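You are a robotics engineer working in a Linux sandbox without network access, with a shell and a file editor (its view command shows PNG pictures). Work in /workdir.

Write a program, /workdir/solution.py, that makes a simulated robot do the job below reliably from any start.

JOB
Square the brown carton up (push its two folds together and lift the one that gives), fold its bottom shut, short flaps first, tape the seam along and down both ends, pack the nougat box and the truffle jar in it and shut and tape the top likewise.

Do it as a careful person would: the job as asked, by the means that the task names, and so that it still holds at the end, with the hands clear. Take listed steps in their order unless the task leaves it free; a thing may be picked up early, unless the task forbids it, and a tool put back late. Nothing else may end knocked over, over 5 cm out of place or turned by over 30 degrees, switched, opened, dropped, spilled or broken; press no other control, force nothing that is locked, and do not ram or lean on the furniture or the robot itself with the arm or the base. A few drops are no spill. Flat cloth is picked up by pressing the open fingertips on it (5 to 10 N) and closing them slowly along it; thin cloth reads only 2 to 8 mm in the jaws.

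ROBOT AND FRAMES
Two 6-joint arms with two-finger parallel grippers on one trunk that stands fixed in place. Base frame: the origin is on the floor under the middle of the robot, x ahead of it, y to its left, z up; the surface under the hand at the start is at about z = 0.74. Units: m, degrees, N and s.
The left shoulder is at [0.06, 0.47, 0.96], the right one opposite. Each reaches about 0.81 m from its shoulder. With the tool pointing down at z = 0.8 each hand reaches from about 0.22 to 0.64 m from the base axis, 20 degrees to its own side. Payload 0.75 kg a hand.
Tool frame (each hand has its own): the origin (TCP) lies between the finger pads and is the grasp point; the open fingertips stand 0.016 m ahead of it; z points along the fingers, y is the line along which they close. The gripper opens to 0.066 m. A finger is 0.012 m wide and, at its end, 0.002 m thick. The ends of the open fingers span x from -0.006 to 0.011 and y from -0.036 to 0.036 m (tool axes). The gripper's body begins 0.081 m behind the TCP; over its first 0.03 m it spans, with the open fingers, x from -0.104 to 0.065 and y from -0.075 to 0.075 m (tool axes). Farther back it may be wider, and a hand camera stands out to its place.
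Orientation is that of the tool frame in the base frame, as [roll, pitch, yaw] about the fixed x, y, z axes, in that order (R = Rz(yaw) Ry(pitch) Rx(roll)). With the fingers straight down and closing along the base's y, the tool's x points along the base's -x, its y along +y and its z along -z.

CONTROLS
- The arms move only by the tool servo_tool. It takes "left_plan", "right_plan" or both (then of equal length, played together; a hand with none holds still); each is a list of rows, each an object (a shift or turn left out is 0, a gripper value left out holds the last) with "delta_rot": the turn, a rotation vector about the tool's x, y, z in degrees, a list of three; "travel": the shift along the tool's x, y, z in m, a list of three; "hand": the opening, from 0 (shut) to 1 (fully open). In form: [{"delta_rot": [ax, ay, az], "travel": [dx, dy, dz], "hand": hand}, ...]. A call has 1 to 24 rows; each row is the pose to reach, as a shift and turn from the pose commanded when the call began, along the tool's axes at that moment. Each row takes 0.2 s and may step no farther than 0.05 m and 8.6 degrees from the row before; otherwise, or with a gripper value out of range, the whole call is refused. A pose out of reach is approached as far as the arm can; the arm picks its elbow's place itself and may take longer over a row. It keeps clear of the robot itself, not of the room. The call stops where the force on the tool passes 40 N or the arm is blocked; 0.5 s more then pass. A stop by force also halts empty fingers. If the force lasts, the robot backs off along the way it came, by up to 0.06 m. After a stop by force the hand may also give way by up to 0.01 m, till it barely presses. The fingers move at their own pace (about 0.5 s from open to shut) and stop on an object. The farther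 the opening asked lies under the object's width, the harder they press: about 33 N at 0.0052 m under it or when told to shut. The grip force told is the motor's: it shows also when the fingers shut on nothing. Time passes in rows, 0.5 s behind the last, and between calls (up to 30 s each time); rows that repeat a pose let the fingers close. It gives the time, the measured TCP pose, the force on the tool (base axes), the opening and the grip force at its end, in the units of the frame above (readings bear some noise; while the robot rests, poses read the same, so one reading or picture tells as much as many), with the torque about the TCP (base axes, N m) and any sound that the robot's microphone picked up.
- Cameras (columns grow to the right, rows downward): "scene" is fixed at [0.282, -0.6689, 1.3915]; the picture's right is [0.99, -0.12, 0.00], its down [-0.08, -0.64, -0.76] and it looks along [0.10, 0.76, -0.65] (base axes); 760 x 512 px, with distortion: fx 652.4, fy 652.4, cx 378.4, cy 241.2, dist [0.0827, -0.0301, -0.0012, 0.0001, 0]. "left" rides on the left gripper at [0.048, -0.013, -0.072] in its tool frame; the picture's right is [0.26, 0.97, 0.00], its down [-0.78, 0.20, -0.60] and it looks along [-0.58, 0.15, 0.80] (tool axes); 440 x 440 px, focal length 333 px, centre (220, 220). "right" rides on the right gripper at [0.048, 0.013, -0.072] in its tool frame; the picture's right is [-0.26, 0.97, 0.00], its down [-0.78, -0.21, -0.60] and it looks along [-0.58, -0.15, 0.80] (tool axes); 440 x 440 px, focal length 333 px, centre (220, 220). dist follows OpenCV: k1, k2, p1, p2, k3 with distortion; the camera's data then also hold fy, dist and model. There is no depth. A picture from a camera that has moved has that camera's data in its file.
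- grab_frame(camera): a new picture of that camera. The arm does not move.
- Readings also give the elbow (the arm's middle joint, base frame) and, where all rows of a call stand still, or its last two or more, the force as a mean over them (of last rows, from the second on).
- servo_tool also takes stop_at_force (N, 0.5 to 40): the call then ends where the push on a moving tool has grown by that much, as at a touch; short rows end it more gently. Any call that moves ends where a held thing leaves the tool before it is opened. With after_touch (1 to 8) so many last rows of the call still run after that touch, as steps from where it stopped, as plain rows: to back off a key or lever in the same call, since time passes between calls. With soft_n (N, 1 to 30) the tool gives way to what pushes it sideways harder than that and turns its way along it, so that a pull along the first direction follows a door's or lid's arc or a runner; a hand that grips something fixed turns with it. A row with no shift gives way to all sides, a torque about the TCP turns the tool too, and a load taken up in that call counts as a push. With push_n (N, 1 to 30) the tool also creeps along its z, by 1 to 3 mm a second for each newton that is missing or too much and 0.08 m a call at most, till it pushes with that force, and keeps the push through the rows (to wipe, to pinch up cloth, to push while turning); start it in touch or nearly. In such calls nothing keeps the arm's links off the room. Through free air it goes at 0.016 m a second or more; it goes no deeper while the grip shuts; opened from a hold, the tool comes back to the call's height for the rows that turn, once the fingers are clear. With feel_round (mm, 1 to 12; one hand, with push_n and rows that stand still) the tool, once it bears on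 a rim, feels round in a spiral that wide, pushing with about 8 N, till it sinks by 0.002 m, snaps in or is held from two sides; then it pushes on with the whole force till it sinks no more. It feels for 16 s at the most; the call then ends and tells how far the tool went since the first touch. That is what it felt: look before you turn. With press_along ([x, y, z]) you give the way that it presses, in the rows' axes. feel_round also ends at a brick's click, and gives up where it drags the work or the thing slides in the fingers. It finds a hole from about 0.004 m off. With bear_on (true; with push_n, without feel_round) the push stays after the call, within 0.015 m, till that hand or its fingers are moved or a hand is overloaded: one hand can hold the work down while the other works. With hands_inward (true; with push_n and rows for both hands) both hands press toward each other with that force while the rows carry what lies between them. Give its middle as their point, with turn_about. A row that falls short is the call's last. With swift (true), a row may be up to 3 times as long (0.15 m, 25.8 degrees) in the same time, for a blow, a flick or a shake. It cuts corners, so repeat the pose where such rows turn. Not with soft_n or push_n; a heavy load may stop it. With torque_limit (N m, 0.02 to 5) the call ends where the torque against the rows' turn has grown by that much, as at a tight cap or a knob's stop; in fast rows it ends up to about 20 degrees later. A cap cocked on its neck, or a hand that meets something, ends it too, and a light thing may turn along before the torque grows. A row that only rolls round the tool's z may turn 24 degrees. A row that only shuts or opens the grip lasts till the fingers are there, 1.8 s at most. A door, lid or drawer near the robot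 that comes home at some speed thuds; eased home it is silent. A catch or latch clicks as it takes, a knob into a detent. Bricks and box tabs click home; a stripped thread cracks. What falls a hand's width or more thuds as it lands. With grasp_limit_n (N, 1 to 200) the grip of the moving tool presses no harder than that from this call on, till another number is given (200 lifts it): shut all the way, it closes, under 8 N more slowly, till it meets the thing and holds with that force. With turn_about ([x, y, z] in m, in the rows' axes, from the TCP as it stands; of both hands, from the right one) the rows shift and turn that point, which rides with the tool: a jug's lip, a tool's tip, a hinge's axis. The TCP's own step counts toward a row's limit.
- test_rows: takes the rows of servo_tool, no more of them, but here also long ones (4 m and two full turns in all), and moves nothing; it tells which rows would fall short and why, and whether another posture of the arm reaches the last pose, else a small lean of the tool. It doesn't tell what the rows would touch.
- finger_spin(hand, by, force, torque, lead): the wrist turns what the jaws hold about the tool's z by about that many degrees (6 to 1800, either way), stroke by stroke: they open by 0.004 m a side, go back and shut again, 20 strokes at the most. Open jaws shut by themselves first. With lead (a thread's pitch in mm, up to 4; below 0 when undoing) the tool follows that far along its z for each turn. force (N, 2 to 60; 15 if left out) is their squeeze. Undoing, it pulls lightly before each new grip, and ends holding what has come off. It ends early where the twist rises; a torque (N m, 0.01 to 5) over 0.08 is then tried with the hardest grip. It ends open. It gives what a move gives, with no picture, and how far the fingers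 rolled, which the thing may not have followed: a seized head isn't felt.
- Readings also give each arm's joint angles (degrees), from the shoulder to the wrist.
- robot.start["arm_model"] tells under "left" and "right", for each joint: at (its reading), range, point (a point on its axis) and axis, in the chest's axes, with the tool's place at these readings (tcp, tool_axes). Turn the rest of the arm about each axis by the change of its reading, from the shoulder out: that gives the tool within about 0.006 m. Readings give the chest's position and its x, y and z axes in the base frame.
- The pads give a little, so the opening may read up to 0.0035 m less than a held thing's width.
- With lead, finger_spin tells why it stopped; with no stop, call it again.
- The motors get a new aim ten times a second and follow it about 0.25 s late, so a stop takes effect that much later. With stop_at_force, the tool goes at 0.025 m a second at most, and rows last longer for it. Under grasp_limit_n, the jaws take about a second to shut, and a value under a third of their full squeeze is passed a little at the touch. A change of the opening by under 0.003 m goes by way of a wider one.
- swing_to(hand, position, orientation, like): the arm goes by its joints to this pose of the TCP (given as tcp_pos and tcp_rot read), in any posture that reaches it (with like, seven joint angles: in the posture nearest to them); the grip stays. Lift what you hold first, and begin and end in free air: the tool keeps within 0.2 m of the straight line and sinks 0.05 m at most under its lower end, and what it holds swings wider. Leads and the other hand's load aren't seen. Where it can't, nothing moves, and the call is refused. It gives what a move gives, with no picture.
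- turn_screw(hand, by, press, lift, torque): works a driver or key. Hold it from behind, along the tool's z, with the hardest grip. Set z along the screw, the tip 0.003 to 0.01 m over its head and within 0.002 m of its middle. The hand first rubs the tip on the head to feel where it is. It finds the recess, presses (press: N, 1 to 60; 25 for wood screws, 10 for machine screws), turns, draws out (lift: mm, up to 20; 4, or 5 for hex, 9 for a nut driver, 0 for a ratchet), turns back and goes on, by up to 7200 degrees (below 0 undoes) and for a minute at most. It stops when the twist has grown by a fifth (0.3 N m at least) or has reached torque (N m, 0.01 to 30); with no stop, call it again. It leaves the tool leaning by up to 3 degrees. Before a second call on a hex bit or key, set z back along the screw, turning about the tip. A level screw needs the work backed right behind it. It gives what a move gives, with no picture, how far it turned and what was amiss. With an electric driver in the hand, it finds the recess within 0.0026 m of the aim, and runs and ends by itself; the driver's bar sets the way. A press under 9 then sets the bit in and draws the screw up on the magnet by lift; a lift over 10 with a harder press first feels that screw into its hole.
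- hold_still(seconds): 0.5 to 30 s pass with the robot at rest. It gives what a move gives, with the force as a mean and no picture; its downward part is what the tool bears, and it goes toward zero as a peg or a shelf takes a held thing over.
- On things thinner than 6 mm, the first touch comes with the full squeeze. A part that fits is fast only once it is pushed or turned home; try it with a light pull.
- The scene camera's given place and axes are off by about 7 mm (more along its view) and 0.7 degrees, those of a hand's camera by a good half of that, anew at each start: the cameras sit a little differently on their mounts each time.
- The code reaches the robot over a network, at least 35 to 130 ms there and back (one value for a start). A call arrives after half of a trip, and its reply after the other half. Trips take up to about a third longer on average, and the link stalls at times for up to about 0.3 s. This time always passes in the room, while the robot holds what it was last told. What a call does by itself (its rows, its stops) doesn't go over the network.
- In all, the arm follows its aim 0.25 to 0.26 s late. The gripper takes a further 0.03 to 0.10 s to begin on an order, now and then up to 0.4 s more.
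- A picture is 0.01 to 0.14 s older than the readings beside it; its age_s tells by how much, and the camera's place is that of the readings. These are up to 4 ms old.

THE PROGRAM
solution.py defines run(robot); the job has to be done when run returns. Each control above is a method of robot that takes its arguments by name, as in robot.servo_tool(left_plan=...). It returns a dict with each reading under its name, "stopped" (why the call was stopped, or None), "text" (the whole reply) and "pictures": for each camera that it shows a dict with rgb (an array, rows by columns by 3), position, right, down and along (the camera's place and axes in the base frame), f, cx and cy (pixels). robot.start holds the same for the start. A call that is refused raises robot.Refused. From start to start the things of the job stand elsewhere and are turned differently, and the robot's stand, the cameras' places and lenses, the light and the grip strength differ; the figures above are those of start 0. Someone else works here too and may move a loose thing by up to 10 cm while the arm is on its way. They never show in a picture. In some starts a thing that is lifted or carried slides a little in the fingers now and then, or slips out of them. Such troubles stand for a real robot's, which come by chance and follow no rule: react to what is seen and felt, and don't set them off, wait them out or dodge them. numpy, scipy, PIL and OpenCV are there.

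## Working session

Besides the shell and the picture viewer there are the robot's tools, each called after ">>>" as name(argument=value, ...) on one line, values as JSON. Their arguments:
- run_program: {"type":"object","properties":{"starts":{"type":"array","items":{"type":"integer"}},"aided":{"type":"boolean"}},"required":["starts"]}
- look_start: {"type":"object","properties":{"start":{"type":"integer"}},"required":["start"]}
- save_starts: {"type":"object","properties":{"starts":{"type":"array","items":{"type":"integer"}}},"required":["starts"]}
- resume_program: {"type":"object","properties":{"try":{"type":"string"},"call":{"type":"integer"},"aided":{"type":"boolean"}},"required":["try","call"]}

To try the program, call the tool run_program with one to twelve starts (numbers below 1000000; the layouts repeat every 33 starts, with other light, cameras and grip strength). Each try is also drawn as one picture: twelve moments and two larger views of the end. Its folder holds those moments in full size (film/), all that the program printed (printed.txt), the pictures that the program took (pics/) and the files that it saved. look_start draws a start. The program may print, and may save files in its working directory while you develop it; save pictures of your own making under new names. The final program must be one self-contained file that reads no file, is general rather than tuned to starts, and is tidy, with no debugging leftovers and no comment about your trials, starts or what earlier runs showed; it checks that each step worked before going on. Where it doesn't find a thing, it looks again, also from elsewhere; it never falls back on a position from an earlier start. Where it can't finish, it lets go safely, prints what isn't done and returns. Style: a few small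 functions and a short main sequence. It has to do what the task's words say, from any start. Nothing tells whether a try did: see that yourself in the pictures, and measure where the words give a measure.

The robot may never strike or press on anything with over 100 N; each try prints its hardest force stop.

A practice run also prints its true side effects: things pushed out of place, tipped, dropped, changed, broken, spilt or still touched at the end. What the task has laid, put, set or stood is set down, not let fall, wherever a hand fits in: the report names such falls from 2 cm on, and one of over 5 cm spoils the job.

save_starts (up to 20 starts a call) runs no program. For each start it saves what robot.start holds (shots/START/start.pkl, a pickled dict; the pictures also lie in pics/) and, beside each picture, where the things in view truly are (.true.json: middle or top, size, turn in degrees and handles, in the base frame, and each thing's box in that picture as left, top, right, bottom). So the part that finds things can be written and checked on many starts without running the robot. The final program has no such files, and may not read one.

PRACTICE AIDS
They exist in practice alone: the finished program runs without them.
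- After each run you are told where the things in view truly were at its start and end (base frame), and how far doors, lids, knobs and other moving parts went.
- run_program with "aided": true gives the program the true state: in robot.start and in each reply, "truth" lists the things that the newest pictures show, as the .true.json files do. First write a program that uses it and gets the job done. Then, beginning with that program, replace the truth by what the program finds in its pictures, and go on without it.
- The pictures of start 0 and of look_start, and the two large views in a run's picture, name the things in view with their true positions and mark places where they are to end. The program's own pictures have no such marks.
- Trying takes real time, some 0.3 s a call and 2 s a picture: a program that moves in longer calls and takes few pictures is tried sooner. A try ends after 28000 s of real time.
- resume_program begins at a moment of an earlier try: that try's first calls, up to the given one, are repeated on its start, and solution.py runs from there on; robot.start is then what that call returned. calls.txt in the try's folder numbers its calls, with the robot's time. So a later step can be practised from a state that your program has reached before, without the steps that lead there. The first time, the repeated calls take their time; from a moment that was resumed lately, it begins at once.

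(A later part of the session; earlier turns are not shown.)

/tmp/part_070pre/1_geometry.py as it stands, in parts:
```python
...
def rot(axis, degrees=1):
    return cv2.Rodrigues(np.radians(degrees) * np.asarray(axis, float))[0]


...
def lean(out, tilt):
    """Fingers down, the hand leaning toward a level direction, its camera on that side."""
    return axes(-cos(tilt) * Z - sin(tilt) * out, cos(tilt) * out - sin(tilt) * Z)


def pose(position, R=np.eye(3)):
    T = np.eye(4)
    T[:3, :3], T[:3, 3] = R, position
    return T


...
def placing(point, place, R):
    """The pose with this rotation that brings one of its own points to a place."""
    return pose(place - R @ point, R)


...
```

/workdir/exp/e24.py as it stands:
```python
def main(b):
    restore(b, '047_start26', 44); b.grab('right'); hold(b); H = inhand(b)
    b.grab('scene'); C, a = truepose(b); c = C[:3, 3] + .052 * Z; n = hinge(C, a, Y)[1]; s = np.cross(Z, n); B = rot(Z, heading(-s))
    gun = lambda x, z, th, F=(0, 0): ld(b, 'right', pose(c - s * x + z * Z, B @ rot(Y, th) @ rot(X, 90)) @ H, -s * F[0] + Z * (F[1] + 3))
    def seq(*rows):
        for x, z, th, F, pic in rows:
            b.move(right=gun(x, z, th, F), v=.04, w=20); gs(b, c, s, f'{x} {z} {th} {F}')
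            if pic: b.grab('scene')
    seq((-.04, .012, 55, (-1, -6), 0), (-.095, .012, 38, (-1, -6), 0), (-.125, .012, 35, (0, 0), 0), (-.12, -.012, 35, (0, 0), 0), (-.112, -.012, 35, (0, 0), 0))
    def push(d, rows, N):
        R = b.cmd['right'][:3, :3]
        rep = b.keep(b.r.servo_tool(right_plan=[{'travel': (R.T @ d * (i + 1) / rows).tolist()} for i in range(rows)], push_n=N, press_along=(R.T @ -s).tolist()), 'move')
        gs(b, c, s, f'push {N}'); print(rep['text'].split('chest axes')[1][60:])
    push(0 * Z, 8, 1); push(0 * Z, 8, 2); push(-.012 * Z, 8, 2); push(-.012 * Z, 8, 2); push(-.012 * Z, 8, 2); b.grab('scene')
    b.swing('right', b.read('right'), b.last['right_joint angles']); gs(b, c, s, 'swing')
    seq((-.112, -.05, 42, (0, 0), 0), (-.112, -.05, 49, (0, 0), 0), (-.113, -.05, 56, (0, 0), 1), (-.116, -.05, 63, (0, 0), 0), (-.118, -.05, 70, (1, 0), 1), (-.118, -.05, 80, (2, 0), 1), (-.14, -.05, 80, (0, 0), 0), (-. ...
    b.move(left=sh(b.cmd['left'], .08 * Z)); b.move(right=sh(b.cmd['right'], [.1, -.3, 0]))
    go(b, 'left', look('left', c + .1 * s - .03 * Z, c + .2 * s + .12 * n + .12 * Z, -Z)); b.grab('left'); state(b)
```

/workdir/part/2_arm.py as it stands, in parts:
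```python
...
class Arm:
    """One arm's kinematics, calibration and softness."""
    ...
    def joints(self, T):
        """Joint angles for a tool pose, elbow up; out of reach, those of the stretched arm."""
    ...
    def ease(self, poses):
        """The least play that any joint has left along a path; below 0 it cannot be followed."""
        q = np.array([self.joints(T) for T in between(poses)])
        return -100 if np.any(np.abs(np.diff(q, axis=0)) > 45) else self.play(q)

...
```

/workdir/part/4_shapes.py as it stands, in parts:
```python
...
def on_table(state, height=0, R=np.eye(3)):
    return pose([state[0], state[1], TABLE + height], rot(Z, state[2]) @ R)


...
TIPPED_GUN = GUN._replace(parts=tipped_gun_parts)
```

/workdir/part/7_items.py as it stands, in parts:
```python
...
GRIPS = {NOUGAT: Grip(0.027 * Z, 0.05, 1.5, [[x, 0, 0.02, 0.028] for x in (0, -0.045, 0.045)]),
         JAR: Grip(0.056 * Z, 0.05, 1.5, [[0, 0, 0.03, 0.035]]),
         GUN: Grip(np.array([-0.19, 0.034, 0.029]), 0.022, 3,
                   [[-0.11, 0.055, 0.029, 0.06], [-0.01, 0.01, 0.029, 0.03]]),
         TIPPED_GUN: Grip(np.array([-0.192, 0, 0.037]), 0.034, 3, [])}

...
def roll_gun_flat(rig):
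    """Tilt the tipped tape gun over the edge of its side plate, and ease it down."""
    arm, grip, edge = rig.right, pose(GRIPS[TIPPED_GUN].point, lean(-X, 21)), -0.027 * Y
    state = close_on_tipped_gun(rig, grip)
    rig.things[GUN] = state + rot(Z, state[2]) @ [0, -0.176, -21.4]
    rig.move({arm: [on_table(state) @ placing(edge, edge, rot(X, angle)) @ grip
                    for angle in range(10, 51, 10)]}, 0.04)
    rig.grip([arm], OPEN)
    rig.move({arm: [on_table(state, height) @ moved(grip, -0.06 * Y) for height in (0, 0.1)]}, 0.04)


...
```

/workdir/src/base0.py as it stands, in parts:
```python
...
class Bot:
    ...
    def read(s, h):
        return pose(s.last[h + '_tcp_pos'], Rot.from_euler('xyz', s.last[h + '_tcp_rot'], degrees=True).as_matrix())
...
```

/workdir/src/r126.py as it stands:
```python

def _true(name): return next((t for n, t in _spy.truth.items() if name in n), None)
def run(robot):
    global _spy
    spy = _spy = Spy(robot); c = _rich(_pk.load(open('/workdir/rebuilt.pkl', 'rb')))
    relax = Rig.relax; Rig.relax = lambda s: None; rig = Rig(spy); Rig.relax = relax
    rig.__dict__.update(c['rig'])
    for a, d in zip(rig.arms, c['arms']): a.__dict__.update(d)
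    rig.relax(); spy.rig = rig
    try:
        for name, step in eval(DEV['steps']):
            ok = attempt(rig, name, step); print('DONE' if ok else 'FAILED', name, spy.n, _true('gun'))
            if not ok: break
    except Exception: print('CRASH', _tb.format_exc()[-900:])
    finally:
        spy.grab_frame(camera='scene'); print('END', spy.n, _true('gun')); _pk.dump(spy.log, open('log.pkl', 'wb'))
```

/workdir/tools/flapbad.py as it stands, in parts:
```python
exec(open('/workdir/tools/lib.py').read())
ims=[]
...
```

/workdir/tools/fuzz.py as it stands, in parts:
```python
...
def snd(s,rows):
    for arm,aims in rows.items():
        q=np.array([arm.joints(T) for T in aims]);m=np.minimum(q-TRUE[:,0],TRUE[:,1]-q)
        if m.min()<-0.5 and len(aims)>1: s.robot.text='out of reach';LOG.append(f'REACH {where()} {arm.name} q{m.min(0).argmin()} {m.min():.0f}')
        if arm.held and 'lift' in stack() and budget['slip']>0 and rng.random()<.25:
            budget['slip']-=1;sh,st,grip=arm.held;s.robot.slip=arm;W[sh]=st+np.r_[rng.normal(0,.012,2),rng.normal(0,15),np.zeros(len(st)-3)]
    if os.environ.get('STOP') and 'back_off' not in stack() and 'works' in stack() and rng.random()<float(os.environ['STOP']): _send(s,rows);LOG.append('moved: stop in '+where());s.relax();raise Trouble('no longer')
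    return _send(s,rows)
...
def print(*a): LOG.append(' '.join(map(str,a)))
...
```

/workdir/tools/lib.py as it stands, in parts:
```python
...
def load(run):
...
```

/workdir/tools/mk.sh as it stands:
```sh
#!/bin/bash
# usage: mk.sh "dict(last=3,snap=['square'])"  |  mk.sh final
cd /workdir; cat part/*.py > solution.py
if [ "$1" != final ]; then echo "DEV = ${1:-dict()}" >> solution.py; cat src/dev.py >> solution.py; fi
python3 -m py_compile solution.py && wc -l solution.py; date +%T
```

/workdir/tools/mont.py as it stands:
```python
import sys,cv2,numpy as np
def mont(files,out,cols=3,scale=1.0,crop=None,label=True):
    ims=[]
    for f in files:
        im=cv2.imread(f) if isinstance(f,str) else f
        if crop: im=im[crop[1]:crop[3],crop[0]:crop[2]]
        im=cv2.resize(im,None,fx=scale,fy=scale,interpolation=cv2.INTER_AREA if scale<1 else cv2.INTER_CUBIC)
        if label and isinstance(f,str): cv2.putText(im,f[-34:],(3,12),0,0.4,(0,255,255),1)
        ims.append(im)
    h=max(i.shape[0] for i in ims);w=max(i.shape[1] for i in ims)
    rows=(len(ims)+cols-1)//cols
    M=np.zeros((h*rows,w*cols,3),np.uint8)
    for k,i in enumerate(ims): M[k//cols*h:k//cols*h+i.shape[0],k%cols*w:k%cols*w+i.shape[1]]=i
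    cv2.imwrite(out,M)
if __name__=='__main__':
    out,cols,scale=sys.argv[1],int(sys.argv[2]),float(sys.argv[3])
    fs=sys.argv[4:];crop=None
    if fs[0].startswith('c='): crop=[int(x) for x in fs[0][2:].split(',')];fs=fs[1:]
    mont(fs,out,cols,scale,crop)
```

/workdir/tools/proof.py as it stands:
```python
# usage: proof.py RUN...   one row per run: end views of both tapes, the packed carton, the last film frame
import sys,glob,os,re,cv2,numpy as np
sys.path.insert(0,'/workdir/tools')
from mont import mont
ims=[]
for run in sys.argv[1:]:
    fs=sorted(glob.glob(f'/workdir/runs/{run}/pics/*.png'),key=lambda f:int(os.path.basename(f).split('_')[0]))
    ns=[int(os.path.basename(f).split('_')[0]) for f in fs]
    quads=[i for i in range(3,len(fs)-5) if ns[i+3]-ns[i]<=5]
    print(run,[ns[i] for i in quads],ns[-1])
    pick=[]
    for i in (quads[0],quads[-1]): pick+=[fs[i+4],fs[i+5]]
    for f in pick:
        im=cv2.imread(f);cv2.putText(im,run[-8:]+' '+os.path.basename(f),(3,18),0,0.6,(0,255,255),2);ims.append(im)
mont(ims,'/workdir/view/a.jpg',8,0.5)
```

```bash
cd /workdir; cp final_v3.py solution.py; R=$(ls -d runs/* | tail -1); echo $R; tail -n +9 $R/out.txt | cut -c1-130
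```

```text
runs/077_start126
#44 tape gun [518 -425] [-27] s=0.84 (11s) | err [-3 58] yaw -27.0 tilt 90 z 0.789
#46 tape gun [517 -424] [-27] s=0.91 (4s) | err [-3 59] yaw -27.0 tilt 90 z 0.789
#51 tape gun [515 -422] [-28] s=0.85 (1s) | err [-5 62] yaw -27.0 tilt 90 z 0.789
While tape: a move fell short.
#73 carton [390 -18] [-29 0 88 0 52 89 52 87] s=0.98 (0s) | C[387 -16 861] h-29 up0 a89 B[51 87 51 87] T[1 0 1 0]
#73 carton [390 -18] [-29 0 88 0 52 90 52 87] s=0.98 (1s) | C[387 -16 861] h-29 up0 a89 B[51 87 51 87] T[1 0 1 0]
#77 tape gun [205 -346] [-163] s=0.31 (2s) | err [-55 22] yaw -27.0 tilt 90 z 0.789
#81 tape gun [428 -288] [37] s=0.41 (2s) | err [-129 43] yaw -27.0 tilt 90 z 0.789
#85 tape gun [287 -253] [-200] s=0.41 (1s) | err [-8 25] yaw -27.0 tilt 90 z 0.789
#90 tape gun [213 -315] [-172] s=0.33 (2s) | err [-50 29] yaw -27.0 tilt 90 z 0.789
#95 tape gun [274 -280] [-197] s=0.18 (2s) | err [-16 4] yaw -27.0 tilt 90 z 0.789
#98 tape gun [283 -307] [-178] s=0.33 (1s) | err [15 23] yaw -27.0 tilt 90 z 0.789
#107 tape gun [513 -428] [-27] s=0.85 (7s) | err [-3 57] yaw -27.0 tilt 90 z 0.789
#109 tape gun [513 -428] [-27] s=0.85 (4s) | err [-3 57] yaw -27.0 tilt 90 z 0.789
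#114 tape gun [510 -425] [-27] s=0.87 (1s) | err [-6 60] yaw -27.0 tilt 90 z 0.789
While tape: a move fell short.
FAILED tape 130 {'name': 'red tape gun', 'centre': [0.409, -0.375, 0.789], 'size': [0.307, 0.125, 0.058], 'yaw': -23.0, 'tilt': 90
END 131 {'name': 'red tape gun', 'centre': [0.409, -0.375, 0.789], 'size': [0.307, 0.125, 0.058], 'yaw': -23.0, 'tilt': 90, 'foot_
```

```bash
cd /workdir; cat > /tmp/t.py <<'EOF'
exec(open('/workdir/tools/lib.py').read())
L=pickle.load(open('runs/077_start126/log.pkl','rb'))
for e in L:
    if 'out of reach' in e['rep'].get('text',''): print(e['n'],e['rep']['text'][:200].replace('\n',' '),e['rep']['right_joint angles']);break
a=Arm('right',-1);edge=-.027*Y
for st in ([.517,-.424,-27],[.58,-.48,-27],[.63,-.55,-20],[.55,-.5,-45],[.55,-.35,0]):
  o=''
  for tilt,roll in product((21,10,0),(0,180)):
    grip=pose(GRIPS[TIPPED_GUN].point,lean(-X,tilt)@rot(Z,roll));P=[on_table(st)@placing(edge,edge,rot(X,x))@grip for x in range(0,46,9)]
    q=a.joints(P[-1]);o+=f' {tilt}/{roll}: {a.ease(P):.0f} (q2 {q[2]:.0f} q4 {q[4]:.0f})'
  print(st,o)
EOF
python3 /tmp/t.py
```

```text
56 t: 872.9 left_tcp_pos: [0.3095, 0.1672, 1.0876] left_tcp_rot: [179.5, 13.4, 103.3] left_contact_force: [0.3, 0.5, -0.8] left_wrist_torque: [-0.05, 0.0, -0.01] left_finger_gap: 0.0659 left_gripper_forc [30.4, 10.3, 0.0, 149.2, -113.4, 9.1, 174.0]
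[0.517, -0.424, -27]  21/0: -100 (q2 162 q4 52) 21/180: -100 (q2 162 q4 52) 10/0: -100 (q2 157 q4 43) 10/180: -100 (q2 157 q4 43) 0/0: 14 (q2 151 q4 42) 0/180: -100 (q2 151 q4 42)
[0.58, -0.48, -27]  21/0: -100 (q2 149 q4 43) 21/180: -100 (q2 149 q4 43) 10/0: 8 (q2 143 q4 41) 10/180: -100 (q2 143 q4 41) 0/0: 22 (q2 136 q4 45) 0/180: -100 (q2 136 q4 45)
[0.63, -0.55, -20]  21/0: 3 (q2 131 q4 45) 21/180: -100 (q2 131 q4 45) 10/0: 19 (q2 123 q4 50) 10/180: -100 (q2 123 q4 50) 0/0: 34 (q2 114 q4 57) 0/180: -100 (q2 114 q4 57)
[0.55, -0.5, -45]  21/0: -100 (q2 154 q4 44) 21/180: -100 (q2 154 q4 44) 10/0: -100 (q2 151 q4 38) 10/180: -100 (q2 151 q4 38) 0/0: 11 (q2 146 q4 38) 0/180: -100 (q2 146 q4 38)
[0.55, -0.35, 0]  21/0: -100 (q2 146 q4 46) 21/180: -100 (q2 146 q4 46) 10/0: 12 (q2 138 q4 48) 10/180: -100 (q2 138 q4 48) 0/0: 26 (q2 131 q4 53) 0/180: -100 (q2 131 q4 53)
```

```bash
cd /workdir; sed -i 's/\[-0.192, 0, 0.037\]/[-0.21, 0, 0.035]/; s/point, lean(-X, 21))/point, lean(-X, 0))/; s/range(10, 51, 10)\]}, 0.04)/range(9, 46, 9)]}, 0.04)/' part/7_items.py; tools/mk.sh "dict(tries=1,snap=['roll_gun_flat'],steps='[(\"tape\",tape)]')"; cat src/r126.py >> solution.py
```

```text
1664 solution.py
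01:45:00
```

>>> resume_program(try="072_start126", call=367, aided=true)

```text
start 126: the program ran to its end; ended at 1088 s after 150 calls; force stops 0; side effects: none; picture: runs/078_start126/film.png
truly, at the start (base frame, m): brown carton middle [0.455, 0.02, 0.742], turned -90.0 degrees; nougat box middle [0.49, 0.179, 0.757], turned -26.0 degrees; brown carton inside top [0.41, 0.02, 0.813], turned -90.0 degrees; truffle jar middle [0.416, -0.271, 0.776], turned -48.0 degrees; brown carton left bottom flap middle [0.373, 0.05, 0.748], turned to 0.0 degrees (shut 90.0, open 0.0); brown carton front bottom flap middle [0.369, 0.02, 0.742], turned to 0.0 degrees (shut 90.0, open 0.0); brown carton back bottom flap middle [0.369, -0.12, 0.751], turned to 0.0 degrees (shut 90.0, open 0.0); brown carton left wall middle [0.455, 0.05, 0.748], turned to 2.0 degrees (shut 90.0, open 0.0); brown carton back wall middle [0.455, -0.12, 0.751], turned to 178.0 degrees (shut 90.0, open 0.0); brown carton left top flap middle [0.537, 0.05, 0.748], turned to 0.0 degrees (shut 90.0, open 0.0); brown carton front top flap middle [0.541, 0.02, 0.742], turned to 0.0 degrees (shut 90.0, open 0.0); brown carton back top flap middle [0.541, -0.12, 0.751], turned to 0.0 degrees (shut 90.0, open 0.0); red tape gun middle [0.489, -0.416, 0.769], turned 10.0 degrees
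truly, at the end (base frame, m): brown carton middle [0.352, -0.079, 0.861], turned -29.0 degrees; brown carton inside top [0.386, -0.016, 0.906], turned -29.0 degrees; truffle jar middle [0.359, -0.567, 0.776], turned 177.0 degrees; red tape gun middle [0.521, -0.47, 0.769], turned -19.0 degrees; brown carton front bottom flap middle [0.369, -0.047, 0.912], turned to 90.3 degrees (shut 90.0, open 0.0)
truly, parts that move: brown carton left bottom flap turns from 90 (shut) to 0 (open) degrees: 0 at the start, 0 to 90.7 on the way, 90 at the end; brown carton front bottom flap turns from 90 (shut) to 0 (open) degrees: 0 at the start, 0 to 90.4 on the way, 90.3 at the end; brown carton back bottom flap turns from 90 (shut) to 0 (open) degrees: 0 at the start, 0 to 90.4 on the way, 90.3 at the end; brown carton left wall turns from 90 (shut) to 0 (open) degrees: 2 at the start, 2 to 89.3 on the way, 89.3 at the end; brown carton back wall turns from 90 (shut) to 0 (open) degrees: 178 at the start, 90.7 to 178 on the way, 90.7 at the end; brown carton left top flap turns from 90 (shut) to 0 (open) degrees: 0 at the start, 0 to 0 on the way, 0 at the end; brown carton front top flap turns from 90 (shut) to 0 (open) degrees: 0 at the start, 0 to 1.4 on the way, 1.2 at the end; brown carton back top flap turns from 90 (shut) to 0 (open) degrees: 0 at the start, 0 to 1.1 on the way, 1 at the end
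```

```bash
cd /workdir; cp final_v3.py solution.py; R=$(ls -d runs/* | tail -1); echo $R; tail -n +9 $R/out.txt | cut -c1-130
```

```text
runs/078_start126
#44 tape gun [518 -425] [-27] s=0.85 (10s) | err [-2 58] yaw -27.0 tilt 90 z 0.789
#46 tape gun [517 -424] [-27] s=0.91 (4s) | err [-3 59] yaw -27.0 tilt 90 z 0.789
#51 tape gun [515 -423] [-28] s=0.83 (2s) | err [-4 61] yaw -27.0 tilt 90 z 0.789
#66 tape gun [439 -568] [-50] s=0.92 (0s) | err [0 1] yaw -50.0 tilt 0 z 0.769
#70 tape gun [438 -569] [-50] s=0.92 (0s) | err [0 -1] yaw -50.0 tilt 0 z 0.769
#79 tape gun [629 -571] [-20] s=0.95 (0s) | err [-2 -1] yaw -20.0 tilt 0 z 0.769
#84 tape gun [628 -571] [-21] s=0.97 (0s) | err [-2 -1] yaw -20.0 tilt 0 z 0.769
#89 GRIP right [-193 34 -2] [0 52 0] 0.93
#104 GRIP left [-194 34 -5] [0 54 0] 0.91
#122 GRIP right [-194 35 -2] [1 33 1] 0.74
#133 carton [389 -18] [-29 0 88 0 84 90 86 90] s=0.98 (0s) | C[387 -16 861] h-29 up0 a89 B[90 90 90 90] T[1 0 1 0]
#133 carton [389 -18] [-29 0 88 0 84 90 85 90] s=0.98 (0s) | C[387 -16 861] h-29 up0 a89 B[90 90 90 90] T[1 0 1 0]
DONE tape 149 {'name': 'red tape gun', 'centre': [0.521, -0.47, 0.769], 'size': [0.307, 0.125, 0.058], 'yaw': -19.0, 'tilt': 0, 'f
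END 150 {'name': 'red tape gun', 'centre': [0.521, -0.47, 0.769], 'size': [0.307, 0.125, 0.058], 'yaw': -19.0, 'tilt': 0, 'foot_to
```

```bash
cd /workdir && tools/mk.sh final && wc -l solution.py && awk 'length>100' solution.py && python3 -c "import ast;ast.parse(open('solution.py').read())" && cp solution.py final_v4.py && diff final_v3.py final_v4.py
```

```text
1565 solution.py
01:51:28
1565 solution.py
530a531,537
> def tipped_gun_parts(state):
>     """The gun standing on its roll and the end of its handle, its side plate hiding some of it."""
>     T = on_table(state, 0.149, rot(Y, -21.4) @ rot(X, -90))
>     plate = block(T @ pose([-0.1, 0.04, -0.027], rot(Z, -12)), 0, [0.075, 0.032, 0.001])
>     return gun_parts(T, TAPE)[::-1] + [plate]
> 
> 
535a543
> TIPPED_GUN = GUN._replace(parts=tipped_gun_parts)
858c866,867
<                    [[-0.11, 0.055, 0.029, 0.06], [-0.01, 0.01, 0.029, 0.03]])}
---
>                    [[-0.11, 0.055, 0.029, 0.06], [-0.01, 0.01, 0.029, 0.03]]),
>          TIPPED_GUN: Grip(np.array([-0.21, 0, 0.035]), 0.034, 3, [])}
945a955,990
> def close_on_tipped_gun(rig, grip):
>     """Search round the tape gun's last place for it standing on edge; gives its state."""
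>     arm, guess, views = rig.right, rig.things[GUN], []
>     for aside in (-0.12, 0, 0.12):
>         rig.travel(arm, arm.facing(middle_of(GUN.parts(guess)) + aside * Y, lean(-X, 0), 0.42))
>         views += rig.look([arm])
>     del rig.things[GUN]
>     rig.things[TIPPED_GUN] = locate(views, TIPPED_GUN, guess, rig.parts())[0]
>     try:
>         find(rig, TIPPED_GUN, [arm])
>         close_on(rig, arm, TIPPED_GUN, grip)
>     finally:
>         state, rig.things[GUN] = rig.things.pop(TIPPED_GUN), guess
>     return state
> 
> 
> def roll_gun_flat(rig):
>     """Tilt the tipped tape gun over the edge of its side plate, and ease it down."""
>     arm, grip, edge = rig.right, pose(GRIPS[TIPPED_GUN].point, lean(-X, 0)), -0.027 * Y
>     state = close_on_tipped_gun(rig, grip)
>     rig.things[GUN] = state + rot(Z, state[2]) @ [0, -0.176, -21.4]
>     rig.move({arm: [on_table(state) @ placing(edge, edge, rot(X, angle)) @ grip
>                     for angle in range(9, 46, 9)]}, 0.04)
>     rig.grip([arm], OPEN)
>     rig.move({arm: [on_table(state, height) @ moved(grip, -0.06 * Y) for height in (0, 0.1)]}, 0.04)
> 
> 
> def watch_gun(rig):
>     """Find the tape gun; after a fall it may have to be laid flat first."""
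>     try:
>         return watch(rig, GUN, [rig.right])
>     except Trouble:
>         roll_gun_flat(rig)
>         return watch(rig, GUN, [rig.right])
> 
> 
967c1012
<     watch(rig, GUN, [rig.right])
---
>     watch_gun(rig)
1330c1375
<     if any(apart(on_table(watch(rig, GUN, [arm])), on_table(rig.gun_rest)) > [0.04, 10]):
---
>     if any(apart(on_table(watch_gun(rig)), on_table(rig.gun_rest)) > [0.04, 10]):
```

```bash
cd /workdir && ls runs | tail -30 && python3 tools/proof.py $(cd runs; ls -d 072_* | grep -v 126) && ls -la view/a.jpg
```

```text
070_start130
071_start112
071_start113
071_start114
071_start115
071_start116
071_start117
071_start118
071_start119
071_start120
071_start121
071_start122
071_start123
072_start104
072_start111
072_start117
072_start124
072_start125
072_start126
072_start127
072_start128
072_start129
072_start131
072_start132
072_start133
073_start49
075_start126
076_start126
077_start126
078_start126
072_start104 [439, 714] 748
072_start111 [441, 719] 754
072_start117 [437, 714] 748
072_start124 [443, 717] 754
072_start125 [436, 714] 748
072_start127 [435, 713] 746
072_start128 [442, 720] 755
072_start129 [436, 741] 775
072_start131 [435, 713] 749
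072_start132 [433, 711] 746
072_start133 [435, 714] 748
-rw-r--r-- 1 agent agent 728560 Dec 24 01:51 view/a.jpg
```

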